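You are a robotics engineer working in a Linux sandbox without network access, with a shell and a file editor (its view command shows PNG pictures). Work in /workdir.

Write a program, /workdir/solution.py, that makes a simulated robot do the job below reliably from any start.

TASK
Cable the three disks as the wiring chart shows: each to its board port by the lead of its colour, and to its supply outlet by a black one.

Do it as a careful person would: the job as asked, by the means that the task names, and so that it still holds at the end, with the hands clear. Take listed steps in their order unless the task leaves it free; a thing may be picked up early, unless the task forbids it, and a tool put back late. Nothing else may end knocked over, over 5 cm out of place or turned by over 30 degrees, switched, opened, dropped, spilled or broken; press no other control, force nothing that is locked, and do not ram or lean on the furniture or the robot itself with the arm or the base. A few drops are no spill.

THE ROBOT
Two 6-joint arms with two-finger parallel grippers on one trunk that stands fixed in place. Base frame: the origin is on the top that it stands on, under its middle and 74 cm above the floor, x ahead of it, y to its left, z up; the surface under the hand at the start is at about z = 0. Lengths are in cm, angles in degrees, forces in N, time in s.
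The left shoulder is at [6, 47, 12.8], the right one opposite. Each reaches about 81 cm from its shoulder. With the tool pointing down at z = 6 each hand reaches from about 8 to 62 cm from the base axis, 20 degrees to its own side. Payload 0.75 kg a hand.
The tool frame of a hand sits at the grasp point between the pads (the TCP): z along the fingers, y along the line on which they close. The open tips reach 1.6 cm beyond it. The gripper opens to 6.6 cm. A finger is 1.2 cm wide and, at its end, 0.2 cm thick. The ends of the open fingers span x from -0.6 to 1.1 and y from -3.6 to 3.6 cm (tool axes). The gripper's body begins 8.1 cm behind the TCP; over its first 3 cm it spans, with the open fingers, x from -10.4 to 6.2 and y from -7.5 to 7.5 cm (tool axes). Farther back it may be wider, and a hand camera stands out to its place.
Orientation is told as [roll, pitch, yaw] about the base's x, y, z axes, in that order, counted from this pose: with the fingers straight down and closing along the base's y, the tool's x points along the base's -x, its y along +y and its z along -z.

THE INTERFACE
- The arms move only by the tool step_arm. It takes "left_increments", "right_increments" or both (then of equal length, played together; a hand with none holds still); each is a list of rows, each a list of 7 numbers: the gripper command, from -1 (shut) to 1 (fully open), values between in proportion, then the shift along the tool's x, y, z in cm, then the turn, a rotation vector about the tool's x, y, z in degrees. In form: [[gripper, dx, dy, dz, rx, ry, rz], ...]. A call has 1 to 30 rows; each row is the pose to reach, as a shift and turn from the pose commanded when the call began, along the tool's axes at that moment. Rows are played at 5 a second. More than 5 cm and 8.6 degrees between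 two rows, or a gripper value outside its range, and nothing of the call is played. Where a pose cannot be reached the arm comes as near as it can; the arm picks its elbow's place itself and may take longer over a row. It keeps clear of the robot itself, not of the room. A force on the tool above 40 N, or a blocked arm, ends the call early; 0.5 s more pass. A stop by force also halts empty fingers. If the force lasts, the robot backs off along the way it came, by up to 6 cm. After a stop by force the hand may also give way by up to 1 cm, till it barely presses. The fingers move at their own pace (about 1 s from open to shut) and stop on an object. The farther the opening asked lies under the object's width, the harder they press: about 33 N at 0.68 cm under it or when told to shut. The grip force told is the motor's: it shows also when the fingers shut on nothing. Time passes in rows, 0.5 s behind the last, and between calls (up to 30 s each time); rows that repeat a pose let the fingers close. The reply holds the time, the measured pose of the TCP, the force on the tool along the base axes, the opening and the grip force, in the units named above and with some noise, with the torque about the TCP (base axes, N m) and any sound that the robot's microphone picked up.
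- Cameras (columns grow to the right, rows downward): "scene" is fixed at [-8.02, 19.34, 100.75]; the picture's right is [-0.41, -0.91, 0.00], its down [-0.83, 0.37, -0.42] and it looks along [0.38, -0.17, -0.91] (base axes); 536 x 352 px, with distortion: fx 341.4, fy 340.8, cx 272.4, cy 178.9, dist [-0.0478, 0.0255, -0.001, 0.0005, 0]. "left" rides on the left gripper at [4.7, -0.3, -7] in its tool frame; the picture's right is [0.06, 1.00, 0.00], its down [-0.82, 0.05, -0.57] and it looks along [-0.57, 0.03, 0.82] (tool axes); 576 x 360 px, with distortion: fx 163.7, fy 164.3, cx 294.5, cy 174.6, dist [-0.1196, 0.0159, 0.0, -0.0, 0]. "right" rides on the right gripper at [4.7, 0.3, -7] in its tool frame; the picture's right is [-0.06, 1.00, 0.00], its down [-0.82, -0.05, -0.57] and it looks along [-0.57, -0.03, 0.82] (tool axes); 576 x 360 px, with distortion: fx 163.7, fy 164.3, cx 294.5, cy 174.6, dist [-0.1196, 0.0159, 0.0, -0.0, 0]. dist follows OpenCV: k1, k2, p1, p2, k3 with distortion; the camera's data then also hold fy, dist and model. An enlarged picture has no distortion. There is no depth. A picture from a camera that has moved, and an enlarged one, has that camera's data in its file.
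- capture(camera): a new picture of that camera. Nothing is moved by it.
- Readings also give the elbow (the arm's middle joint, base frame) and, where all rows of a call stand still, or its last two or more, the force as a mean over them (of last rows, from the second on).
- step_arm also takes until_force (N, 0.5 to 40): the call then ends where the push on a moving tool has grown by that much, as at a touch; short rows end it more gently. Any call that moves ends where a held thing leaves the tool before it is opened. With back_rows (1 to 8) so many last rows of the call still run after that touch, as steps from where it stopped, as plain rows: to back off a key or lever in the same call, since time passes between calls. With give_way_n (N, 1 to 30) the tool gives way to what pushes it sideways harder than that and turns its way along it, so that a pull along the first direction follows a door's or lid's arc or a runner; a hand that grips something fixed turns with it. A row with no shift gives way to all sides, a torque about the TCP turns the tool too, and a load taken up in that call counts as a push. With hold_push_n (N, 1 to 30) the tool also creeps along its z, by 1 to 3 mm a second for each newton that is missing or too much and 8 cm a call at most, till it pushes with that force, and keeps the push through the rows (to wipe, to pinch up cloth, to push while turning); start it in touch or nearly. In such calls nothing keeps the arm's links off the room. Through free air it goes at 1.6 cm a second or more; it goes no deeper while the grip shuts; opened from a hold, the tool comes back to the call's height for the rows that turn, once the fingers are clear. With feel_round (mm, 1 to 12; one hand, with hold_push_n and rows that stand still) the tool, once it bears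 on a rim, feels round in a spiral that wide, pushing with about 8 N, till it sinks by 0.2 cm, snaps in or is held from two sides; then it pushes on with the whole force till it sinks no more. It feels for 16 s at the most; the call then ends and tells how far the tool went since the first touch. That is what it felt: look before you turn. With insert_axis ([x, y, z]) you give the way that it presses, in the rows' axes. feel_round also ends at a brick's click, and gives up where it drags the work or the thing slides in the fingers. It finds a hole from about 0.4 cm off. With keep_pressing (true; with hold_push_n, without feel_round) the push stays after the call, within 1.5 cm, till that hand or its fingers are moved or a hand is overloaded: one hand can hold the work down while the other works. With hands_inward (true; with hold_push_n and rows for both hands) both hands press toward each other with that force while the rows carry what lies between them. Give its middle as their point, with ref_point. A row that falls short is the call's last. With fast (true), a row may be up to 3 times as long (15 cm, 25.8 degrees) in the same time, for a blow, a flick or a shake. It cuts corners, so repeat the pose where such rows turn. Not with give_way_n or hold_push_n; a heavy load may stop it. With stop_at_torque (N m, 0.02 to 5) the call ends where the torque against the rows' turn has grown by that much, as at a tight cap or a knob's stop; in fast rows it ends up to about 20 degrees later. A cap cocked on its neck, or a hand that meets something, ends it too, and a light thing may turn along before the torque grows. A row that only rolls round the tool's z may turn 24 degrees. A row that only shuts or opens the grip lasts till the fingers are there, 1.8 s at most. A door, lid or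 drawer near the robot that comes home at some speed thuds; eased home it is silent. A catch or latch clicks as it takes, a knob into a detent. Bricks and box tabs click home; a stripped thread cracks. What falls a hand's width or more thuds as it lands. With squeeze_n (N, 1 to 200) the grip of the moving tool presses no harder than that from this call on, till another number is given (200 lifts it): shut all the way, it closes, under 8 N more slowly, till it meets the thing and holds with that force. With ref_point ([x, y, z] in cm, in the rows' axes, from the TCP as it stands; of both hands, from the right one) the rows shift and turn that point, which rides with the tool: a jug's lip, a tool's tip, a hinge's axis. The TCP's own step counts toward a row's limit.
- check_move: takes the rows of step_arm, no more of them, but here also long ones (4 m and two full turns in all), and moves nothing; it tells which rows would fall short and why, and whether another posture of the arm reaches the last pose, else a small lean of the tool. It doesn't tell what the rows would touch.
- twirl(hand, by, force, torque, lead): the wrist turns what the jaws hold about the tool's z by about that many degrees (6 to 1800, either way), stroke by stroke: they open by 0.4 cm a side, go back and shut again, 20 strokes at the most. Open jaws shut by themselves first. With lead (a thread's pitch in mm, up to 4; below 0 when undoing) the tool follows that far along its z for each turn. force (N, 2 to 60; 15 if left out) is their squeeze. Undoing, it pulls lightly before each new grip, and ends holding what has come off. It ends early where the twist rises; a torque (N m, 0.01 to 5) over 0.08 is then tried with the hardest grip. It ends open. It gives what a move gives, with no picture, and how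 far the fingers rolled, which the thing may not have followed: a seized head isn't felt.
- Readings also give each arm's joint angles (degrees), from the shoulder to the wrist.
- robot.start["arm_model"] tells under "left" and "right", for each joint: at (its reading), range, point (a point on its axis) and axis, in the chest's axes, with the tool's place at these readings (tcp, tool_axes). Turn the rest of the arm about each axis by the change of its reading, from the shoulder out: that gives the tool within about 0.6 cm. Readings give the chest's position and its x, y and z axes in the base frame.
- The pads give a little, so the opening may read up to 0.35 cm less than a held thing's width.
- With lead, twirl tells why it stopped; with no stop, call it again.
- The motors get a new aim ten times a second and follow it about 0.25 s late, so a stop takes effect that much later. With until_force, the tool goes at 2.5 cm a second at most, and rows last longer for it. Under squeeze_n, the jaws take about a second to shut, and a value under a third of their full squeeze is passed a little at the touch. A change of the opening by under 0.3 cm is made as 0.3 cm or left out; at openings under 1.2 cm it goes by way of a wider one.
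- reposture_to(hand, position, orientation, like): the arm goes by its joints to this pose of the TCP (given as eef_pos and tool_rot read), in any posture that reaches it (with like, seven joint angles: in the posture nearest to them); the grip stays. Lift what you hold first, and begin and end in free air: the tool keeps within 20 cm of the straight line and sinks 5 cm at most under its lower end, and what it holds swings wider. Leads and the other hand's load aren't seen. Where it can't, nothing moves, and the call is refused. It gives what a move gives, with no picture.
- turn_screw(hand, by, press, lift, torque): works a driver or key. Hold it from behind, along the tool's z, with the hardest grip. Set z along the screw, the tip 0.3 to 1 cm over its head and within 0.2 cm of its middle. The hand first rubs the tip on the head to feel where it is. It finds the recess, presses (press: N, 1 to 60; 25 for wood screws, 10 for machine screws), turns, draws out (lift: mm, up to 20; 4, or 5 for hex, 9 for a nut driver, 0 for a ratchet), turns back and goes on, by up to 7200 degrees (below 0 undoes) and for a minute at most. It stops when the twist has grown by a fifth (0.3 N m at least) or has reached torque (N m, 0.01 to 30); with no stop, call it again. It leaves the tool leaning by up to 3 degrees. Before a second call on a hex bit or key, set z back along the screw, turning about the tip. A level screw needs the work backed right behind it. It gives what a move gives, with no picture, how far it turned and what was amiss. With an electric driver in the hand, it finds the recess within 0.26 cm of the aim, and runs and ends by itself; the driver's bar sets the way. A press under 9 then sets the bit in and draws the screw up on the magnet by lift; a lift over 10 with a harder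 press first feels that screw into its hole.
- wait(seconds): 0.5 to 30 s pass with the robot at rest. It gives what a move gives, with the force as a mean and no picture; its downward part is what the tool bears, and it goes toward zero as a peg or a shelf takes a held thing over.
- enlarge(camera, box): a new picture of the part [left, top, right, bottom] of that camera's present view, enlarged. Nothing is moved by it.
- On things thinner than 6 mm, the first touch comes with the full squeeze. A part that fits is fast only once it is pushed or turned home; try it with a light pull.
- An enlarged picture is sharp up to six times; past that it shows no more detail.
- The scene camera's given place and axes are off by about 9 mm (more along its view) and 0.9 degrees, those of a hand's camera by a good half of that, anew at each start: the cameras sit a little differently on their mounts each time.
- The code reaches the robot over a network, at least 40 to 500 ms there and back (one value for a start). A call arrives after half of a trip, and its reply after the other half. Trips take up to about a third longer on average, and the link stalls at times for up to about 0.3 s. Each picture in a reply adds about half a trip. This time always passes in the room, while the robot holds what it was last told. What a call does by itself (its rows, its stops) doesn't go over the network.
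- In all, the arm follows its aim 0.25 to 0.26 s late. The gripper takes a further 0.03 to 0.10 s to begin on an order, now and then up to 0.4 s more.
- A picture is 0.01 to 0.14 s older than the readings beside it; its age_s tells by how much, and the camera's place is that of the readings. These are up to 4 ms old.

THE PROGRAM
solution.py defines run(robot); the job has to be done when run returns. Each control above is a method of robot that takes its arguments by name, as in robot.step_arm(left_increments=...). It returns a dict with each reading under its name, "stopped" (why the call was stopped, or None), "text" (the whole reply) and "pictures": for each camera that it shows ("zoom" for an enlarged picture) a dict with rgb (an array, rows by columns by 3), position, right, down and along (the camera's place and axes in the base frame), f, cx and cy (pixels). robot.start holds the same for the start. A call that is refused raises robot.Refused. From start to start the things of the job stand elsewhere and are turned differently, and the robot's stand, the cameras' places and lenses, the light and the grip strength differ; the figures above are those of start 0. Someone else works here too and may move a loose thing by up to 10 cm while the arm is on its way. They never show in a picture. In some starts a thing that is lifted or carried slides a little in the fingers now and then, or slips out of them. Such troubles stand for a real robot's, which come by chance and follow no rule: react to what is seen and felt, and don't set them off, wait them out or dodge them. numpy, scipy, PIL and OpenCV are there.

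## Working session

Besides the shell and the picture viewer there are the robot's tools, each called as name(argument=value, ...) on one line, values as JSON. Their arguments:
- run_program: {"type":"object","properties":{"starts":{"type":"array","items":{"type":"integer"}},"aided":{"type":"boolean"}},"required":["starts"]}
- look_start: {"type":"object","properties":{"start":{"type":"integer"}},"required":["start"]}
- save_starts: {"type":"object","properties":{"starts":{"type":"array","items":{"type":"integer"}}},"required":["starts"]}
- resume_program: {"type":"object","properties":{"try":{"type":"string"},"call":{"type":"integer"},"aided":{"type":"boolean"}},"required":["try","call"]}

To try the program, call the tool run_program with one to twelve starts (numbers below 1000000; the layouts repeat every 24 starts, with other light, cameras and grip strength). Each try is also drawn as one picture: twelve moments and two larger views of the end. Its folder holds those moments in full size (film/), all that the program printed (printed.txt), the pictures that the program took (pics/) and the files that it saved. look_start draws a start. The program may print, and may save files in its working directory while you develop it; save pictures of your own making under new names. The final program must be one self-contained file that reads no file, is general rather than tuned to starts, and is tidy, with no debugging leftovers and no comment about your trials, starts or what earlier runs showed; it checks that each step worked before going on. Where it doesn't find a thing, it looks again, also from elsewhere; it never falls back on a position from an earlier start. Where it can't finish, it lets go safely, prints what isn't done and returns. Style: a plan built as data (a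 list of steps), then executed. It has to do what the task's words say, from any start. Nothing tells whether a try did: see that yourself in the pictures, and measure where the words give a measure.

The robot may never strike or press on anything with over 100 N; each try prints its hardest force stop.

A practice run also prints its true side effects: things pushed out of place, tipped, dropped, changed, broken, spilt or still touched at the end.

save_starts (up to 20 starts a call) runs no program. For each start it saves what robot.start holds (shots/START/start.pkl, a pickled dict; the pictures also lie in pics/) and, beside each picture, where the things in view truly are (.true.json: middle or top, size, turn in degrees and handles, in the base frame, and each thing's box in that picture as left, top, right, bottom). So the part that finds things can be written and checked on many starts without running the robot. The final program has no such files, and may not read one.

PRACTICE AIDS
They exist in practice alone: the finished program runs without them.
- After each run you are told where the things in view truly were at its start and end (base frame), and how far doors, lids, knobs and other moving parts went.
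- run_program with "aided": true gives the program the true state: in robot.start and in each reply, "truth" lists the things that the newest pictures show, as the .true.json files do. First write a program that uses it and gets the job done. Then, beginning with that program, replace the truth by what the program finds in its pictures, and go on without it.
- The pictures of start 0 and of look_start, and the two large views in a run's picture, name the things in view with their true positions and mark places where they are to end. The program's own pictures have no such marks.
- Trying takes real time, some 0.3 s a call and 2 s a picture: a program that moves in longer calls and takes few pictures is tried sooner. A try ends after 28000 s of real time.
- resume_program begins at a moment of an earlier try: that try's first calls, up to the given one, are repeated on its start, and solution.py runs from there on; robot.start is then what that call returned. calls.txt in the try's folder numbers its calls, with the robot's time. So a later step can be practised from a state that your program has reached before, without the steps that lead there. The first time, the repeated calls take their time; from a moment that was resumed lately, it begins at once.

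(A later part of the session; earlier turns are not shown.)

```bash
cd /workdir && cat src/10_geometry.py src/20_picture.py src/50_arm.py src/55_room.py
```

```text
"""Cable three disks to their board ports and supply outlets, as the wiring chart shows.

Lengths are in cm, angles in radians unless a name or a comment says otherwise.
Poses are 4 x 4 matrices.
"""
import collections
import copy
import itertools
import math
import re

import cv2
import numpy as np
from scipy import ndimage
from scipy.optimize import least_squares
from scipy.spatial.transform import Rotation

DEG = math.pi / 180
UP = np.array([0.0, 0.0, 1.0])


class Trouble(Exception):
    """A step did not work."""


def attempt(action, *arguments):
    """Tells whether an action went through without trouble."""
    try:
        action(*arguments)
    except Trouble as trouble:
        print(f"{action.__name__}: {trouble}")
        return False
    return True


# ---------------------------------------------------------------- geometry

def unit(v):
    v = np.asarray(v, float)
    return v / np.linalg.norm(v)


def pose(position=(0, 0, 0), rotation=None):
    T = np.eye(4)
    T[:3, 3] = position
    if rotation is not None:
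        T[:3, :3] = rotation
    return T


def inverse(T):
    return pose(-T[:3, :3].T @ T[:3, 3], T[:3, :3].T)


def apply(T, points):
    return np.asarray(points, float) @ T[:3, :3].T + T[:3, 3]


def shifted(T, shift):
    return pose(T[:3, 3] + shift, T[:3, :3])


def rot_in_plane(a, i, j):
    R = np.zeros(np.shape(a) + (3, 3))
    R[..., i, i] = R[..., j, j] = np.cos(a)
    R[..., j, i], R[..., i, j], R[..., 3 - i - j, 3 - i - j] = np.sin(a), -np.sin(a), 1.0
    return R


def rot_y(a):
    return rot_in_plane(a, 2, 0)


def rot_z(a):
    return rot_in_plane(a, 0, 1)


def pointing(azimuth, pitch):
    """Axes whose z points down, swung up by pitch toward the azimuth, with y level."""
    return rot_z(azimuth) @ rot_y(math.pi - pitch)


def rot(vector):
    return cv2.Rodrigues(np.asarray(vector, float))[0]


def rotvec(R):
    return Rotation.from_matrix(R).as_rotvec()


def axes(z, y):
    """The rotation with this z axis whose y axis is nearest to y."""
    z = unit(z)
    y = unit(np.asarray(y, float) - z * np.dot(y, z))
    return np.column_stack([np.cross(y, z), y, z])


def heading(a):
    return np.array([math.cos(a), math.sin(a), 0.0])


def yaw_of(T):
    return math.atan2(T[1, 0], T[0, 0])


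def wrap(a, period=2 * math.pi):
    return (a + period / 2) % period - period / 2


def difference(A, B):
    """Shift and turn from A to B, along A's axes."""
    D = inverse(A) @ B
    return np.r_[D[:3, 3], rotvec(D[:3, :3])]


def motion(d):
    return pose(d[:3], rot(d[3:]))


def between(A, B, t):
    return A @ motion(difference(A, B) * t)


def gap(A, B):
    """Distance and angle between two poses."""
    d = difference(A, B)
    return np.linalg.norm(d[:3]), np.linalg.norm(d[3:])


# ---------------------------------------------------------------- kinematics

UPPER_ARM, FOREARM, HAND, CRANK = math.hypot(30, 6), 30.0, 20.0, math.atan2(6, 30)
# The ranges within which an arm follows its rows freely.
JOINT_LOW = np.array([-175, -104, 32, -175, -89, -175]) * DEG
JOINT_HIGH = np.array([175, 70, 158, 175, 126, 175]) * DEG


class Chain:
    """The six joints of one arm. sign is 1 for the right arm and -1 for its mirror image."""

    def __init__(self, shoulder, sign):
        self.shoulder, self.sign = np.asarray(shoulder, float), sign

    def links(self, q):
        """Elbow, wrist, TCP and tool axes for one set of joint angles or for rows of them."""
        q = np.transpose(q)
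        swing = rot_z(self.sign * q[0])
        elbow = self.shoulder + (swing @ rot_y(q[1] + CRANK))[..., 2] * UPPER_ARM
        forearm = swing @ rot_y(q[1] + q[2])
        wrist = elbow + forearm[..., 2] * FOREARM
        R = forearm @ rot_z(self.sign * q[3]) @ rot_y(q[4]) @ rot_z(self.sign * q[5])
        return elbow, wrist, wrist + R[..., 2] * HAND, R

    def tool(self, q):
        return pose(*self.links(q)[2:])

    def solve(self, T):
        """The two sets of joint angles that give the tool this pose, or none."""
        d = T[:3, 3] - T[:3, 2] * HAND - self.shoulder
        c = (d @ d - UPPER_ARM ** 2 - FOREARM ** 2) / (2 * UPPER_ARM * FOREARM)
        if abs(c) > 1:
            return []
        bend, swing = math.acos(c), math.atan2(d[1], d[0])
        lean = math.atan2(math.hypot(d[0], d[1]), d[2]) - math.atan2(
            FOREARM * math.sin(bend), UPPER_ARM + FOREARM * c)
        M = (rot_z(swing) @ rot_y(lean + bend)).T @ T[:3, :3]
        return [np.array([self.sign * swing, lean - CRANK, bend + CRANK,
                          self.sign * math.atan2(k * M[1, 2], k * M[0, 2]),
                          k * math.acos(min(1.0, max(-1.0, M[2, 2]))),
                          self.sign * math.atan2(k * M[2, 1], -k * M[2, 0])]) for k in (1, -1)]


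# ---------------------------------------------------------------- pictures and edge models

class Picture:
    """An undistorted picture. camera is the pose of the axes right, down and along."""

    def __init__(self, data, camera):
        self.rgb, self.camera = data["rgb"], camera
        self.f, self.centre = data["f"], np.array([data["cx"], data["cy"]])
        self.size = np.array(self.rgb.shape[1::-1])
        self.root = np.sqrt(self.rgb.astype(np.float32))
        self.soft = cv2.GaussianBlur(self.root, (0, 0), 0.8)
        self.covered = np.zeros(self.rgb.shape[:2], np.uint8)

    def pixels(self, local):
        """Where points given in the camera's axes show."""
        return local[..., :2] / np.maximum(local[..., 2:], 1e-3) * self.f + self.centre

    def project(self, points):
        return self.pixels(apply(inverse(self.camera), points))

    def rays(self, pixels):
        xy = (np.asarray(pixels, float) - self.centre) / self.f
        return np.concatenate([xy, np.ones_like(xy[..., :1])], -1) @ self.camera[:3, :3].T

    def on_level(self, pixels, z):
        rays, eye = self.rays(pixels), self.camera[:3, 3]
        return eye + rays * (z - eye[2]) / np.minimum(rays[..., 2:], -1e-6)

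    def shows(self, pixels, border=3):
        inside = ((pixels > border) & (pixels < self.size - 1 - border)).all(-1)
        u, v = np.moveaxis(np.clip(pixels, 0, self.size - 1).astype(int), -1, 0)
        return inside & (self.covered[v, u] == 0)

    def cover(self, points):
        """Mark what lies within the outline of these points as hidden."""
        cv2.fillConvexPoly(self.covered, cv2.convexHull(self.project(points).round().astype(np.int32)), 1)

    def flat(self, image, plane, size, step):
        """The image as it lies on the xy plane of a pose, with that pose's origin in the middle."""
        x, y = ((np.arange(n) - (n - 1) / 2) * step for n in size)
        grid = np.stack(np.broadcast_arrays(x[None], y[:, None], 0.0), -1)
        pixels = self.project(apply(plane, grid))
        return sample(image, pixels), self.shows(pixels, 0)


def sample(image, pixels):
    u = np.clip(pixels, -1, 2000).astype(np.float32)
    return cv2.remap(image, u[..., 0], u[..., 1], cv2.INTER_LINEAR,
                     borderMode=cv2.BORDER_REPLICATE)


def box_edges(box):
    x, y, z = box[:2], box[2:4], box[4:]
    return ([((x[0], b, c), (x[1], b, c)) for b in y for c in z]
            + [((a, y[0], c), (a, y[1], c)) for a in x for c in z]
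            + [((a, b, z[0]), (a, b, z[1])) for a in x for b in y])


def outline(corners):
    return list(zip(corners, corners[1:] + corners[:1]))


def hidden_by(boxes, eye, points, shrink=0.035):
    """Which points lie behind one of the boxes (x0, x1, y0, y1, z0, z1), seen from eye."""
    boxes = np.asarray(boxes, float).reshape(-1, 6)
    d = (points - eye)[:, None]
    d = np.where(np.abs(d) < 1e-9, 1e-9, d)
    t0, t1 = (boxes[:, 0::2] + shrink - eye) / d, (boxes[:, 1::2] - shrink - eye) / d
    enter, leave = np.minimum(t0, t1).max(2), np.maximum(t0, t1).min(2)
    return ((enter < leave) & (enter < 1) & (leave > 0)).any(1)


class Shape:
    """Straight edges and the boxes that hide them. An edge may name a point on its brighter side."""

    def __init__(self):
        self.edges, self.bright, self.boxes = [], [], []

    def add(self, edges, bright=None):
        self.edges += edges
        self.bright += [(math.nan,) * 3 if bright is None else bright] * len(edges)

    def add_label(self, corners):
        self.add(outline(corners), tuple(np.mean(corners, 0)))

    def add_box(self, box):
        self.boxes.append(box)
        self.add(box_edges(box))

    def marks(self, picture, place, spacing=7):
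        """Points along the edges that show with the shape at place (camera's axes): each one's
        position in the shape, pixel, normal, whether that points to the brighter side, and edge."""
        edges = np.array(self.edges, float)
        ends = apply(place, edges)
        lengths = np.linalg.norm(ends[:, 1] - ends[:, 0], axis=1)
        depth = np.maximum(ends[..., 2].mean(1), 3.0)
        counts = np.clip(lengths * picture.f / depth / spacing, 2, 40).astype(int)
        index = np.repeat(np.arange(len(edges)), counts)
        t = np.concatenate([(np.arange(n) + 1) / (n + 1) for n in counts])[:, None]
        along = (edges[:, 1] - edges[:, 0])[index]
        points = edges[index, 0] + t * along
        local = apply(place, points)
        pixels = picture.pixels(local)
        tangent = picture.pixels(apply(place, points + 0.001 * along)) - pixels
        stretch = np.linalg.norm(tangent, axis=1) + 1e-12
        normals = tangent[:, ::-1] * (-1, 1) / stretch[:, None]
        keep = (local[:, 2] > 1.5) & picture.shows(pixels) & (stretch * 1000 > counts[index])
        keep[keep] = ~hidden_by(self.boxes, inverse(place)[:3, 3], points[keep])
        bright = np.array(self.bright, float)[index]
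        known = ~np.isnan(bright[:, 0])
        inward = picture.pixels(apply(place, points + 0.01 * np.nan_to_num(bright - points))) - pixels
        normals[(inward * normals).sum(1) < 0] *= -1
        return points[keep], pixels[keep], normals[keep], known[keep], index[keep]


def steps_across(picture, pixels, normals, known, reach):
    """The strength of the picture's step at offsets along each normal."""
    offsets = np.arange(-reach - 1, reach + 1.01, 0.5)
    line = pixels[:, None] + offsets[:, None] * normals[:, None]
    along = (normals[:, ::-1] * (-1, 1))[:, None]
    profile = sum(sample(picture.soft, line + k * along) for k in (-2, 0, 2)) / 3
    slope = profile[:, 2:] - profile[:, :-2]
    strength = np.where(known[:, None], slope.sum(2) / 1.73, np.linalg.norm(slope, axis=2))
    return offsets[1:-1], strength


def nearest_steps(offsets, strength, reach):
    """Offset and strength of the best step in each row, preferring near ones."""
    inner = strength[:, 1:-1]
    peaks = np.where((inner >= strength[:, 2:]) & (inner > strength[:, :-2]), inner, 0)
    best = (peaks * np.exp(-0.85 * (offsets[1:-1] / reach) ** 2)).argmax(1)
    rows = np.arange(len(best))
    a, b, c = (strength[rows, best + k] for k in range(3))
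    fine = np.clip(0.25 * (a - c) / np.minimum(a - 2 * b + c, -1e-6), -0.5, 0.5)
    return offsets[best + 1] + fine, peaks[rows, best]


def fit_shape(shape, views, guess, spread, reaches, weak=0.3):
    """Fit a shape's pose to its edges in views, a list of (picture, pose of its camera).

    spread holds the expected errors of the guess along and about the shape's axes. Returns the
    pose and the share of edge points that lie on a step."""
    T, share = guess, 0.0
    stiffness = np.diag(1 / np.square(spread))
    for reach in reaches:
        found = []
        for picture, camera in views:
            points, pixels, normals, known, _ = shape.marks(picture, inverse(camera) @ T)
            if len(points):
                offset, strength = nearest_steps(*steps_across(picture, pixels, normals, known, reach), reach)
                weight = np.clip(strength - weak, 0, 1) * np.where(known, 1.0, 0.5)
                found.append((picture, inverse(camera), points, pixels + offset[:, None] * normals, normals, weight))
        if not found:
            return guess, 0.0
        scale = max(0.3 * reach, 0.7)
        for _ in range(4):
            H, g, hits = stiffness.copy(), stiffness @ difference(T, guess), []
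            for picture, view, points, seen, normals, weight in found:
                place = view @ T
                local = apply(place, points)
                error = ((seen - picture.pixels(local)) * normals).sum(1)
                slope = np.c_[normals, -(normals * local[:, :2]).sum(1) / local[:, 2]]
                slope = slope * (picture.f / local[:, 2:]) @ place[:3, :3]
                J = np.c_[slope, np.cross(points, slope)]
                w = weight / (1 + (error / scale) ** 2) / (2.5 * scale) ** 2
                H += J.T @ (J * w[:, None])
                g += J.T @ (w * error)
                hits.append((np.abs(error) < 1.0) & (weight > 0))
            T = T @ motion(np.linalg.solve(H, g))
        share = float(np.concatenate(hits).mean())
    return T, share


def best_slide(shape, picture, place, reach):
    """The slide of the shape's image, in pixels, that lays its edges best on the picture's."""
    _, pixels, normals, known, _ = shape.marks(picture, place, 10)
    if not len(pixels):
        return np.zeros(2), 0.0
    step = max(1, round(reach / 16))
    grey = cv2.GaussianBlur(picture.root.mean(2), (0, 0), 0.5 + 0.6 * step)
    slopes = np.dstack([cv2.Sobel(grey, cv2.CV_32F, *order) for order in ((1, 0), (0, 1))]) * step / 4
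    k = np.arange(-reach, reach + 1, step, dtype=float)
    slides = np.stack(np.meshgrid(k, k), -1).reshape(-1, 2)
    across = np.einsum("psk,pk->ps", sample(slopes, pixels[:, None] + slides), normals)
    score = np.where(known[:, None], np.clip(across, -2, 2), np.minimum(np.abs(across), 1)).mean(0)
    return slides[score.argmax()], float(score.max())


# ---------------------------------------------------------------- the arms

OPEN, TIP = 6.6, 1.6
FINGERS = pose((0.3, 0, 0.1))  # the hand's frame, on the fingers' middle line, in the tool frame
SIGHT = rot_y(-8 * DEG)[:, 2]  # the camera's line of sight past the fingers, in the tool's axes
# By how much the command must lead a joint that falls or rises, for friction and weight.
LEAD_FALLING = np.array([-0.12, -1.5, -0.6, -0.4, -0.35, -0.1]) * DEG
LEAD_RISING = np.array([0.12, -0.2, -0.2, 0.1, 0.3, 0.1]) * DEG
STIFFNESS = np.array([150, 250, 350, 70, 100, 20]) * 100  # of the joints, in N cm per radian
JOINT_MARGIN = 4 * DEG
STRAIGHT_WRIST = 10 * DEG  # with the wrist bent less than this, the tool's pose doesn't fix the joints


def camera_pose(data):
    return pose(data["position"], Rotation.from_matrix(
        np.column_stack([data["right"], data["down"], data["along"]])).as_matrix())


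def finger_corners(opening, side):
    """The corners of a fingertip's outline as its camera sees it, from outside to inside."""
    y = opening / 2
    return [(1.02, side * (y + 1.57), TIP - 3), (0.52, side * y, TIP),
            (-0.52, side * y, TIP), (-2.0, side * (y + 0.41), TIP - 4)]
< truncated lines 384-435 >
...d(self):
        return self.truly(self.reading, self.joints)

    @property
    def aim(self):
        """The true joint angles that the present command stands for."""
        return self.told + self.offsets

    def postures(self, hand, near=None, slack=1.0):
        """The joint angles within range that put the hand at this pose, nearest first."""
        near = self.aim if near is None else near
        low, high = JOINT_LOW + JOINT_MARGIN * slack, JOINT_HIGH - JOINT_MARGIN * slack
        found = [q for q in self.chain.solve(hand @ inverse(self.bend))
                 if (q - self.offsets > low).all() and (q - self.offsets < high).all()
                 and abs(q[4] - self.offsets[4]) > STRAIGHT_WRIST + 5 * DEG * slack]
        return sorted(found, key=lambda q: np.abs(q - near).sum())

    def track(self, hands, start=None, slack=1.0):
        """Joint angles along straight lines through these poses, or None if the arm can't follow."""
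        path = [self.aim if start is None else start]
        for goal in hands:
            origin = self.hand_at(path[-1])
            distance, angle = gap(origin, goal)
            count = math.ceil(max(distance / 1.5, angle / (5 * DEG), 1))
            for k in range(1, count + 1):
                found = self.postures(between(origin, goal, k / count), path[-1], slack)
                if not found or np.abs(found[0] - path[-1]).max() > 35 * DEG:
                    return None
                path.append(found[0])

    def strain_for(self, point, force):
        """By how much the joints' commands must lead them for the hand to press at a point of its frame."""
        moves = [apply(self.hand_at(self.aim + step), point) - apply(self.hand_at(self.aim), point) for step in 1e-4 * np.eye(6)]
        return np.array(moves) @ force / 1e-4 / STIFFNESS

    def rows(self, path, strains):
        """Rows of step_arm for a path of true joint angles, and the state after the last of them."""
        told, lead, rows = self.told, self.lead, []
        for angles, strain in zip(path, strains):
            lead = np.clip(lead + 3 * (angles - self.offsets - told), LEAD_FALLING, LEAD_RISING)
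            told = angles - self.offsets
            command = self.chain.tool(told + lead + strain)
            step = difference(self.command, command)
            rows.append([self.opening / OPEN * 2 - 1, *step[:3].tolist(), *(step[3:] / DEG).tolist()])
        return rows, (told, lead, strain, command)

    def watching(self, target, azimuth, pitch, distance):
        """The hand's pose in which its camera looks past the fingers at a target."""
        R = pointing(azimuth, pitch)
        return pose(target - R @ (self.mount[:3, 3] + distance * SIGHT), R)

    def frame(self, points):
        """The box round these points in the camera's own picture."""
        lens = self.lens
        local = apply(inverse(self.hand @ self.mount), points)
        xy = local[:, :2] / np.maximum(local[:, 2:], 1.0)
        r2 = np.minimum((xy ** 2).sum(1, keepdims=True), 6)
        pixels = xy * (1 + lens["dist"][0] * r2 + lens["dist"][1] * r2 ** 2) * lens["f"] + (lens["cx"], lens["cy"])
        size = np.array(lens["rgb"].shape[1::-1], float)
        low, high = np.clip(pixels.min(0), 0, size), np.clip(pixels.max(0), 0, size)
        half = size * max(((high - low) / size).max(), 1 / 6) / 2
        middle = np.clip((low + high) / 2, half, size - half)
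        return np.r_[middle - half, middle + half].tolist()

    def cover_fingers(self, picture):
        for side in (1, -1):
            corners = picture.pixels(apply(inverse(self.mount), finger_corners(self.width, side)))
            inner = corners[3] + unit(corners[3] - corners[2]) * 1500
            polygon = np.vstack([corners[0] + (side * 1500, 0), corners, inner, inner + (side * 1500, 0)])
            polygon = polygon.round().astype(np.int32)
            cv2.fillPoly(picture.covered, [polygon], 1)
            cv2.polylines(picture.covered, [polygon], True, 1, 5)

    def find_mount(self, pictures):
        """Tie the camera to the open fingers, from like pictures of them against unlike grounds."""
        first = pictures[0]
        rgb = np.max([picture.rgb for picture in pictures], axis=0)
        picture = Picture({"rgb": rgb, "f": first.f, "cx": first.centre[0], "cy": first.centre[1]}, self.given_mount)
        shape, best = finger_shape(self.width), (-1.0, None)
        for depth in np.arange(-2.0, 2.01, 0.2):
            place = pose((0, 0, depth)) @ inverse(self.given_mount) @ FINGERS
            slide, score = best_slide(shape, picture, place, 96)
            if score > best[0]:
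                best = (score, shifted(place, (*(slide * apply(place, (0, 0, TIP))[2] / picture.f), 0)))
        spread = np.array([1, 1, 1, 0.02 * DEG, 0.02 * DEG, 0.02 * DEG])
        place, _ = fit_shape(shape, [(picture, np.eye(4))], best[1], spread, (12, 8, 6))
        spread[3:] = 0.4 * DEG
        place, share = fit_shape(shape, [(picture, np.eye(4))], place, spread, (4, 3, 2))
        if share < 0.6:
            raise Trouble(f"the {self.side} camera doesn't show its fingers clearly")
        self.mount = inverse(place)


def calibrate(arms, sightings, tray):
    """Fit the arms' offsets and the tray's pose to sightings of the tray; returns that pose.

    A sighting holds the arm, its reading, its joint readings and the tray's pose in its camera."""
    spread = np.r_[[0.6, 0.3, 0.5, 1, 1, 1], [0.15] * 3, [0.3] * 3] * np.r_[[2 * DEG] * 6, [1] * 3, [DEG] * 3]
    middle = pose((0, 0, 4))

    def adopt(x):
        for arm, part in zip(arms, x[4:].reshape(2, 12) * spread):
            arm.offsets, arm.bend = part[:6], FINGERS @ motion(part[6:])
        return pose((tray[0, 3] + x[0], tray[1, 3] + x[1], x[2]), rot_z(x[3] * DEG + yaw_of(tray)))

    def residuals(x):
        place = adopt(x) @ middle
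        errors = np.array([difference(place, arm.truly(reading, joints) @ arm.mount @ seen @ middle)
                           for arm, reading, joints, seen in sightings]) / np.r_[[0.15] * 3, [0.35 * DEG] * 3]
        return np.r_[(errors / (1 + errors ** 2 / 9) ** 0.25).ravel(), x[2] / 0.2, x[4:]]

    return adopt(least_squares(residuals, np.zeros(28), max_nfev=8).x)


# ---------------------------------------------------------------- free space

# Boxes that the arms keep out of: in the tray's frame, and in the base frame while that is unknown.
ON_TRAY = [PLATE[:5] + (BOARD[5],), HEAT_SINK, SUPPLY, (8.1, 9.7, -14.3, 14.3, 0, 12.0)]
BEHIND_TRAY = [(14.5, 60, -35, 28, 0, 14), (19, 60, -35, 28, 0, 24), (24, 60, -35, 28, 0, 36)]
UNKNOWN = [(12, 80, -45, 25, 0, 13), (45, 80, -45, 25, 0, 24), (50, 80, -45, 25, 0, 36)]
POLE = (np.zeros(3), np.array([-25.0, 0, 60]), 4.5)
TABLE_EDGE = -5.0


def hand_spheres(opening):
    """Spheres (x, y, z, radius) in the tool's axes that together stand for the hand."""
    y = opening / 2
    half = [(x, y + out, z, r) for width, out, z, r in (
        (0.4, 0.1, 1.4, 0.2), (0.9, 0.4, -0.2, 0.4), (1.4, 0.8, -2.2, 0.7), (2.0, 1.3, -4.8, 1.0))
        for x in (-width, width)]
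    half += [(x, y, z, 0.8) for y in (1.4, 4.2, 6.9) for x, z in ((-1.6, -7.9), (1.6, -7.9), (-2.4, -9.3), (2.4, -9.3))]
    half += [(-10.9, 1.1, -11.0, 1.1), (-7.8, 1.1, -12.2, 1.4), (-10.4, 1.1, -13.4, 1.3), (0, 1, -13, 4), (0, 1, -18, 4)]
    return np.array(half + [(x, -y, z, r) for x, y, z, r in half] + [(5.1, 0, -8.1, 1.1)])


def spheres(arm, angles, opening=None):
    """The centres of the spheres that stand for an arm, for rows of joint angles, and their radii.

    The hand is taken as it is, or as empty if an opening is given."""
    elbow, wrist, tcp, R = arm.chain.links(angles)
    hand = hand_spheres(opening) if opening else np.vstack([hand_spheres(max(arm.width, arm.opening)), (*arm.load, 0.3)])
    t = np.linspace(0.2, 1, 5)[:, None]
    centres = [tcp[:, None] + apply(arm.bend, hand[:, :3]) @ R.transpose(0, 2, 1),
               elbow[:, None] + t * (wrist - elbow)[:, None],
               arm.chain.shoulder + t * (elbow - arm.chain.shoulder)[:, None]]
    return np.concatenate(centres, 1), np.r_[hand[:, 3], [4.2] * 10]


def box_distances(boxes, points):
    boxes = np.asarray(boxes, float)
    beyond = np.maximum(boxes[:, 0::2] - points[..., None, :], points[..., None, :] - boxes[:, 1::2])
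    return (np.linalg.norm(np.maximum(beyond, 0), axis=-1) + np.minimum(beyond.max(-1), 0)).min(-1)


class Room:
    """Tells how far the arms are from the furniture and from each other, and finds ways for them."""

    def __init__(self, arms):
        self.arms, self.tray, self.chart, self.wiring, self.lead = arms, None, None, [], None
        self.feet, self.posts = ([(x - r, x + r, y - r, y + r, 0, top) for r, top in sizes for x, y, _ in (
            arm.chain.shoulder for arm in arms)] for sizes in ([(9, 2)], [(6, 17), (3, 90)]))
        self.random, self.doubt = np.random.default_rng(0), 0

    def vaguely(self, value):
        """A cost or merit, blurred after troubles so that other choices get their turn."""
        return self.random.normal(value, 0.3 * min(self.doubt, 3))

    def best_first(self, options):
        """What follows the merit in each option, by falling merit."""
        return [option[1] for option in sorted(options, key=lambda option: self.vaguely(-option[0]))]

    def distances(self, points, wiring=False):
        """From points to the nearest thing that stands on the table."""
        foot, top, radius = POLE
        along = np.clip((points - foot) @ unit(top - foot), 0, None)
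        pole = np.linalg.norm(points - foot - along[..., None] * unit(top - foot), axis=-1) - radius
        things = [(np.eye(4), self.feet + UNKNOWN * (self.tray is None))]
        if self.tray is not None:
            things.append((self.tray, ON_TRAY + self.wiring * wiring + BEHIND_TRAY * (self.chart is None)))
        if self.chart is not None:
            things += [(self.chart, [STAND]), (self.chart @ CARD, [SHEET])]
        return np.min([pole] + [box_distances(boxes, apply(inverse(place), points)) for place, boxes in things], axis=0)

    def backdrop(self, eye, point):
        """By how much the line of sight misses dark things beyond a point."""
        ray = unit(point - eye)
        line = point + np.linspace(0.1, 1, 10)[:, None] * ray * point[2] / max(-ray[2], point[2] / 60)
        feet = np.array([arm.chain.shoulder for arm in self.arms]) * (1, 1, 0.5)
        return min(self.distances(line).min(), np.linalg.norm(line[:, None] - feet, axis=2).min() - 12,
                   line[-1, 0] - TABLE_EDGE + line[-1, 2])

    def clearance(self, paths, wiring=False, opening=None):
        """The least gap to the table and the things on it at each row of paths, a dict of rows of
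        joint angles for the arms that move."""
        gaps = []
        for arm, rows in paths.items():
            centres, radii = spheres(arm, np.atleast_2d(rows), opening)
            gaps += [(np.minimum(self.distances(centres, wiring), centres[..., 2]) - radii).min(1),
                     (box_distances(self.posts, centres[:, :-10]) - radii[:-10]).min(1)]
        return np.min(gaps, axis=0)

    def apart(self, paths):
        """The least gap between the arms at each row of paths."""
        (a, ra), (b, rb) = (spheres(arm, np.atleast_2d(paths.get(arm, arm.aim))) for arm in self.arms)
        square = (a * a).sum(2)[:, :, None] + (b * b).sum(2)[:, None] - 2 * a @ b.transpose(0, 2, 1)
        return (np.sqrt(np.maximum(square, 0)) - ra[:, None] - rb).min((1, 2))

    def margins(self, paths):
        """By how much the arms are clear of things, each other and the wiring, and the lead in hand is at ease."""
        clear = self.clearance(paths) - 2.5
        return np.array([clear, self.apart(paths) - 2.5, self.clearance(paths, True) if self.wiring else clear,
                         self.lead.slack(paths) if self.lead else clear])

    def way(self, goals):
        """Corners of a free way to goals, a dict of joint angles; None if there is none.

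        Random trees grow from both ends till they meet. Near its ends a way needs no more room than
        there is. A wrist may be straight only in passing."""
        arms, weights = list(goals), np.tile([45, 45, 35, 14, 20, 10], len(goals))
        start, end, low, high = (np.concatenate(rows) * weights for rows in zip(*(
            (arm.aim, goals[arm], JOINT_LOW + JOINT_MARGIN + arm.offsets, JOINT_HIGH - JOINT_MARGIN + arm.offsets)
            for arm in arms)))

        def split(rows):
            return dict(zip(arms, np.split(np.array(rows) / weights, len(arms), axis=1)))

        def free_part(a, b):
            """The rows on the line from a to b up to the first that isn't free, and whether that is all of them."""
            rows = np.linspace(a, b, int(np.linalg.norm(b - a) / 1.5) + 2)
            away = np.linalg.norm(rows[:, None] - [start, end], axis=2)
            free = (self.margins(split(rows)) > np.minimum((ends[:, None] + 0.08 * away).min(2), 0) - 0.3).all(0)
            for arm, angles in split(rows).items():
                turns = np.abs(angles[-1] - angles[0])
                free &= (np.abs(angles[:, 4] - arm.offsets[4]) > STRAIGHT_WRIST) | (turns[4] >= 0.5 * turns.max())
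            return (rows, True) if free.all() else (rows[:free.argmin()], False)

        def grow(tree, target, reach):
            """Extend the branch that ends nearest to target. Returns it, and whether it has got there."""
            branch = tree[np.linalg.norm([branch[-1] for branch in tree] - target, axis=1).argmin()]
            rows, whole = free_part(branch[-1], branch[-1] + (target - branch[-1]) * min(
                1, reach / (np.linalg.norm(target - branch[-1]) + 1e-9)))
            if whole or len(rows) > 2:
                branch = branch + [rows[-1 if whole else -2]]
                tree.append(branch)
            return branch, whole

        def shortened(corners):
            for _ in range(60 * (len(corners) > 2)):
                at = np.sort(self.random.uniform(-0.3, len(corners) - 0.7, 2).clip(0, len(corners) - 1))
                a, b = rows_at(at, corners)
                if math.ceil(at[1]) - math.floor(at[0]) > 1 and free_part(a, b)[1]:
                    corners = corners[:math.ceil(at[0])] + [a, b] + corners[math.floor(at[1]) + 1:]
            return split(corners)

        ends, trees = self.margins(split([start, end])), ([[start]], [[end]])
        if free_part(start, end)[1]:
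            return split([start, end])
        for turn in range(1200):
            target = start + (end - start) * self.random.uniform() + self.random.normal(0, min(5 + turn / 12, 30), len(start))
            branch, _ = grow(trees[turn % 2], np.clip(target, low, high), 20)
            other, met = grow(trees[1 - turn % 2], branch[-1], math.inf)
            if met:
                return shortened((branch + other[-2::-1])[::-1 if turn % 2 else 1])
        return None
```

```bash
cd /workdir && sed -n 25,80p src/50_arm.py; cat src/60_body.py src/65_survey.py
```

```text
def finger_shape(opening):
    shape = Shape()
    for side in (1, -1):
        corners = finger_corners(opening, side)
        for edge, outside in zip(outline(corners), ((3, 0, 5), (0, 0, 5), (-2, 0, 0))):
            shape.add([edge], outside)
    return shape


class Arm:
    """One arm: what it was told, what it reads, and where its fingers and its camera truly are.

    The true joint angles are the readings plus offsets; bend leads from the tool frame that they
    give to the hand's frame at the fingers; mount is the camera's pose in the hand's frame."""

    def __init__(self, side, start):
        self.side, self.lens = side, start["pictures"][side]
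        shoulder = np.add(start["chest position"], start["arm_model"][side]["point"][1])
        self.chain = Chain(shoulder, 1 if side == "right" else -1)
        self.offsets, self.bend = np.zeros(6), FINGERS
        self.read(start)
        self.given_mount = inverse(self.reading) @ camera_pose(self.lens)
        self.mount = inverse(FINGERS) @ self.given_mount
        self.opening, self.load, self.miss = OPEN, np.zeros(3), np.eye(4)
        self.in_step = False  # whether the arm's command is known exactly
        self.take_command(self.reading, self.joints)

    def read(self, reply):
        def value(name):
            return np.array(reply[f"{self.side}_{name}"], float)

        turn = Rotation.from_euler("xyz", value("tool_rot"), degrees=True).as_matrix()
        self.reading = pose(value("eef_pos"), turn @ pointing(0, 0))
        self.joints = np.delete(value("joint angles"), 2) * DEG
        self.width, self.force = float(value("gripper_width")), value("contact_force")

    def take_command(self, tool, near):
        """Note that the arm is told to be at this pose of the tool, with its joints near these."""
        self.command, self.lead, self.strain = tool, np.zeros(6), np.zeros(6)
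        self.told = next((q for q in self.chain.solve(tool) if np.abs(q - near).max() < 5 * DEG), near)

    def truly(self, reading, joints):
        """The hand's pose for a reading of the tool's pose and of the joints."""
        return reading @ inverse(self.chain.tool(joints)) @ self.hand_at(joints + self.offsets)

    def hand_at(self, angles):
        return self.chain.tool(angles) @ self.bend

    @property
    def hand(self):
        return self.truly(self.reading, self.joints)

    @property
    def aim(self):
        """The true joint angles that the present command stands for."""
# ---------------------------------------------------------------- moving and looking

def cube(centre, half):
    return np.asarray(centre, float) + np.array(list(itertools.product((-1, 1), repeat=3))) * half


def rows_at(marks, rows):
    """Rows of numbers taken at marks that may lie between them."""
    return np.column_stack([np.interp(marks, np.arange(len(rows)), column) for column in np.transpose(rows)])


def durations(paths, speed):
    """How many rows each step of paths, a dict of rows of joint angles, takes at this many cm a row."""
    needs = []
    for arm, rows in paths.items():
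        _, _, tcp, R = arm.chain.links(rows)
        needs += [np.linalg.norm(np.diff(tcp, axis=0), axis=1) / speed,
                  np.linalg.norm(np.diff(R, axis=0), axis=(1, 2)) / math.sqrt(2) / (5.8 * DEG),
                  np.abs(np.diff(rows, axis=0)).max(1) / (9 * DEG)]
    return np.max(needs, axis=0) + 1e-6


def timed(paths, speed):
    """Rows along paths, a dict of corners in joint angles, that start and end gently."""
    count = len(next(iter(paths.values())))
    at = np.linspace(0, count - 1, max(60, 3 * count))
    total = np.r_[0, np.cumsum(durations({arm: rows_at(at, corners) for arm, corners in paths.items()}, speed))]
    t = np.linspace(0, 1, math.ceil(total[-1] * 1.4) + 1)[1:]
    marks = np.interp((t - 0.4 * np.sin(2 * math.pi * t) / (2 * math.pi)) * total[-1], total, at)
    return {arm: rows_at(marks, corners) for arm, corners in paths.items()}


class Body:
    """Both arms, with the moves and looks that the job is made of."""

    def __init__(self, robot):
        self.robot = robot
        self.left, self.right = self.arms = [Arm(side, robot.start) for side in ("left", "right")]
        self.room, self.sightings, self.plugs, self.cables, self.leads = Room(self.arms), [], [], [], {}
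        self.time, self.heard = 0.0, collections.Counter()
        self.inspected = self.heard.copy()  # what had been heard when the plugs were last looked over

    def other(self, arm):
        return self.right if arm is self.left else self.left

    def seated(self):
        return [end for lead in self.leads.values() for end in lead.ends if end.state == "seated"]

    def call(self, control, **arguments):
        """Use one of the robot's controls, and take in the readings of its reply."""
        try:
            reply = getattr(self.robot, control)(**arguments)
        except self.robot.Refused as refusal:
            raise Trouble(f"{control} was refused: {refusal}") from refusal
        self.heard.update(re.findall("snap|pop|thud", " ".join(re.findall("^heard:.*", reply["text"], re.M))))
        if "left_eef_pos" in reply:
            self.time = reply["t"]
            for arm in self.arms:
                arm.read(reply)
        return reply

    def verify(self, reply):
        """Raise Trouble if the robot has stopped or an arm isn't where it was told to be."""
        astray = [arm for arm in self.arms if gap(arm.reading, arm.chain.tool(arm.told))[0] > 5.5
                  or np.abs(arm.joints - arm.told).max() > 18 * DEG]
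        if reply["stopped"] or astray:
            note("ASTRAY", [(arm.side[0], (arm.told / DEG).round(), ((arm.joints - arm.told) / DEG).round()) for arm in self.arms])
            for arm in self.arms:
                arm.take_command(arm.reading, arm.joints)
                arm.in_step = False
            raise Trouble(reply["stopped"] or f"the {astray[0].side} arm hasn't followed")

    def get_in_step(self, arm):
        """If need be, command an arm's present aim outright, so that later rows count from a known pose."""
        if arm.in_step and np.abs(arm.joints - arm.told).max() < 4 * DEG:
            return
        note("RESYNC", arm.side, arm.in_step, (arm.told / DEG).round(), ((arm.joints - arm.told) / DEG).round())
        tool = arm.chain.tool(arm.told)
        turn = Rotation.from_matrix(tool[:3, :3] @ pointing(0, 0)).as_euler("xyz", degrees=True)
        reply = self.call("reposture_to", hand=arm.side, position=tool[:3, 3].tolist(), orientation=turn.tolist(),
                          like=np.insert(arm.told / DEG, 2, 0).tolist())
        arm.take_command(tool, arm.told)
        arm.in_step = True
        self.verify(reply)

    def play(self, paths, hold=0, strain=None):
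        """Play paths, a dict of rows of true joint angles, and hold the last row.

        strain tells how the joints are to press. Steps too long for a row are divided."""
        pressing = np.zeros(6) if strain is None else strain
        paths = {arm: np.vstack([np.r_[arm.aim, arm.strain]] + [np.r_[row, pressing] for row in [*rows] + [rows[-1]] * hold])
                 for arm, rows in paths.items()}
        needs = durations({arm: rows[:, :6] + rows[:, 6:] for arm, rows in paths.items()}, 3.3)
        marks = np.concatenate([np.linspace(k + 1, k, math.ceil(need - 0.02) or 1, endpoint=False)[::-1] for k, need in enumerate(needs)])
        for part in np.array_split(marks, math.ceil(len(marks) / 30)):
            parts = {arm: arm.rows(*np.split(rows_at(part, rows), 2, axis=1)) for arm, rows in paths.items()}
            reply = self.call("step_arm", **{f"{arm.side}_increments": rows for arm, (rows, _) in parts.items()})
            for arm, (_, state) in parts.items():
                arm.told, arm.lead, arm.strain, arm.command = state
            self.verify(reply)

    def travel(self, *choices):
        """Take arms round whatever is in the way to the first of these goals that they can get to.

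        A goal is a dict of joint angles."""
        for goals in choices:
            if all(arm.in_step and np.allclose(arm.aim, angles) for arm, angles in goals.items()):
                return goals
            corners = self.room.way(goals)
            if corners is not None:
                for arm in goals:
                    attempt(self.get_in_step, arm)
                self.play(timed(corners, 2.5 if any(arm.opening == 0 for arm in goals) else 3.2), hold=1)
                for arm in goals:
                    attempt(self.get_in_step, arm)
                return goals
        raise Trouble("there is no free way for the arm")

    def glide(self, arm, *hands, speed=2.5):
        """Move the hand on straight lines through these poses."""
        path = arm.track(hands, slack=0.3)
        if path is None:
            raise Trouble(f"the {arm.side} arm can't reach")
        self.play(timed({arm: path}, speed), hold=1)

    def nudge(self, arm, goal, speed=1.2):
        """Move the hand by what it lacks to this pose."""
        self.glide(arm, goal @ inverse(arm.hand) @ arm.hand_at(arm.aim), speed=speed)

    def grip(self, arm, opening):
        arm.opening = float(np.clip(opening, 0, OPEN))
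        row = [arm.opening / OPEN * 2 - 1] + [0.0] * 6
        self.verify(self.call("step_arm", **{f"{arm.side}_increments": [row] * 3}))

    def wait(self, seconds):
        self.call("wait", seconds=seconds)

    def look(self, arm, points=None, box=None):
        """An enlarged picture of these points, with the fingers and the other arm marked as covering."""
        data = self.call("enlarge", camera=arm.side, box=box or arm.frame(points))["pictures"]["zoom"]
        arm.reading = camera_pose(data) @ inverse(arm.given_mount)
        picture = Picture(data, arm.hand @ arm.mount)
        arm.cover_fingers(picture)
        other = self.other(arm)
        centres, radii = spheres(other, (other.joints + other.offsets)[None])
        for local, radius in zip(apply(inverse(picture.camera), centres[0]), radii):
            if local[2] > max(radius + 1, 0.3 * np.linalg.norm(local)):
                size = (radius + 0.4) * picture.f * np.linalg.norm(local) / local[2] ** 2
                cv2.circle(picture.covered, picture.pixels(local).round().astype(int).tolist(), round(size), 1, -1)
        return picture

    def free_posture(self, arm, hands, margin):
        """The joint angles for the first of these poses that is in reach and in free space."""
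        for hand in hands:
            for angles in arm.postures(hand):
                if self.room.margins({arm: angles[None]}).min() > margin:
                    return angles
        return None


# ---------------------------------------------------------------- getting to know the place

FINGER_BOX = [186, 66, 402, 201]
REST = np.array([12, -22, 105, 0, 88, 12]) * DEG


def rest(body, *arms):
    body.travel({arm: REST + arm.offsets for arm in arms})


def outward(arm):
    """The azimuth from the middle of the table to the arm's own side."""
    return -arm.chain.sign * 90 * DEG


def watch(body, arm, target, azimuth, pitch, distance):
    """Bring the camera to about this view of a target. Tells whether there is such a view."""
    hands = (arm.watching(target, azimuth + turn * DEG, pitch + tilt * DEG, distance * stretch)
             for stretch in (1, 1.2, 0.85, 1.45) for tilt in (0, -12, 12, -25, 25)
             for turn in (0, -20, 20, -45, 45, -75, 75))
    angles = body.free_posture(arm, hands, 1.0)
    if angles is not None:
        body.travel({arm: angles})
    return angles is not None


def sight_tray(body, arm, picture):
    """Find the tray in a picture and use that to correct the arm's model. Tells whether it did."""
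    room, share = body.room, 0.0
    if any(sighting[0] is arm for sighting in body.sightings):
        tray, share = refit_tray(picture, room.tray, 1.0, 2 * DEG)
    if share < 0.55:
        tray, share = find_tray(picture, picture.on_level(picture.size / 2, 4)[:2])
    if share < 0.55:
        return False
    body.sightings.append((arm, arm.reading, arm.joints, inverse(picture.camera) @ tray))
    room.tray = calibrate(body.arms, body.sightings, tray if room.tray is None else room.tray)
    return True


def tray_points(tray):
    return apply(tray, cube((0, 0, 6), (12, 17, 6)))


def locate_tray(body):
    """Look for the tray from above, in one place after another."""
    for arm, x, y in ((body.right, 28, -8), (body.left, 28, 4), (body.right, 28, -24), (body.left, 28, 18),
                      (body.right, 16, -14), (body.left, 16, 8), (body.right, 40, -14)):
        if watch(body, arm, (x, y, 0), 0, 0, 40):
            if sight_tray(body, arm, body.look(arm, cube((x, y, 0), (13, 34, 0)))):
                return
            rest(body, arm)
    raise Trouble("the tray is nowhere to be seen")


def follow_tray(body, arm):
    """Look at the tray and, if it has been moved, take up its new place. Returns by how much it has."""
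    room = body.room
    picture = body.look(arm, tray_points(room.tray))
    seen, share = refit_tray(picture, room.tray, 1.0, 2 * DEG)
    picture.e.update(tray=seen, given=room.tray)
    if share < 0.5:
        seen, share = max((seen, share), find_tray(picture, room.tray[:2, 3]), key=lambda fit: fit[1])
    move = pose((*apply(seen, (0, 0, 6))[:2], room.tray[2, 3]), rot_z(yaw_of(seen))) @ inverse(room.tray)
    corners = tray_points(room.tray)
    shift = np.linalg.norm(apply(move, corners) - corners, axis=1).max()
    note("tray", share, shift)
    if share < 0.5 or shift < 0.8:
        return 0.0
    room.tray = move @ room.tray
    for end in body.seated():
        end.place = move @ end.place
    return shift


def learn_arm(body, arm):
    """Look at the tray and at the fingers in several postures, and correct the arm's model by that."""
    side, fingers, seen = -arm.chain.sign, [], 0
    rest(body, body.other(arm))
    for target, azimuth, pitch, distance in (
            ((-3, 0, 3), -20 * side, 12, 32), ((-2, 2 * side, 4), -55 * side, 28, 28), ((0, 1 * side, 4), 90 * side, -32, 32),
            ((1, 4 * side, 5), -8 * side, 42, 25), ((-2, 0, 4), 50 * side, -10, 30)):
        tray = body.room.tray
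        if watch(body, arm, apply(tray, target), yaw_of(tray) + azimuth * DEG, pitch * DEG, distance):
            seen += sight_tray(body, arm, body.look(arm, tray_points(tray)))
            fingers.append(body.look(arm, box=FINGER_BOX))
    if seen < 2:
        raise Trouble(f"the {arm.side} camera doesn't find the tray")
    arm.find_mount(fingers)
    body.room.tray = calibrate(body.arms, body.sightings, body.room.tray)


def study_chart(body):
    """Find the chart behind the tray and return the wiring that it shows."""
    room = body.room
    for arm, y, azimuth, pitch, distance in ((body.right, -5, 5, 48, 40), (body.left, 0, -10, 48, 40),
                                             (body.right, -12, 0, 60, 34), (body.left, 6, -20, 60, 34),
                                             (body.right, 4, 20, 36, 34), (body.left, -8, -30, 36, 34)):
        rest(body, body.other(arm))
        card = (room.tray @ pose((21, y, 0)) if room.chart is None else room.chart) @ CARD
        if watch(body, arm, apply(card, (0, -14, 0)), yaw_of(room.tray) + azimuth * DEG, pitch * DEG, distance):
            picture = body.look(arm, apply(card, cube((0, -14, 0), (30 if room.chart is None else 21, 13, 0))))
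            chart = find_chart(picture, yaw_of(room.tray))
            if chart is not None:
                room.chart, wiring = chart, read_chart(picture, chart)
                if wiring:
                    return wiring
    raise Trouble("the wiring chart can't be read")


def scan(body, arm, colour, centre, turn):
    """Look at a part of the table and note the plugs and cables that lie there."""
    if not watch(body, arm, centre, outward(arm) + turn * DEG, -12 * DEG, 36):
        return
    picture = body.look(arm, cube(centre, (16, 13, 0)))

    def free(point):
        sight = np.linspace(point, picture.camera[:3, 3], 30)
        return point[0] > TABLE_EDGE and body.room.distances(sight, True).min() > 0

    body.cables += cables_on_table(picture, colour, centre, (40, 34), free)
    for plug in plugs_on_table(picture, [colour], centre, (40, 34), free):
        same = [old for old in body.plugs if np.linalg.norm(middle_of(old.place) - middle_of(plug.place)) < 1.5]
        if plug.score > max([0.42] + [old.score for old in same]):
            body.plugs = [old for old in body.plugs if not any(old is other for other in same)] + [plug]


def scan_table(body, colour, turn):
    """Look round the tray till both plugs of a lead of this colour are found; after a trouble, on that whole side."""
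    body.plugs, body.cables = [], []
    for arm in body.arms if colour != "black" else body.arms[::-1]:
        rest(body, body.other(arm))
        for x, y in ((-2, 28), (-18, 14), (22, 25)):
            scan(body, arm, colour, apply(body.room.tray, (x, -arm.chain.sign * y, 0)) * (1, 1, 0), turn)
            if len(body.plugs) > 1 and {plug.kind for plug in body.plugs} == set(kinds_of(colour)) and not body.room.doubt:
                return
        if len(body.plugs) > 1:
            return
```

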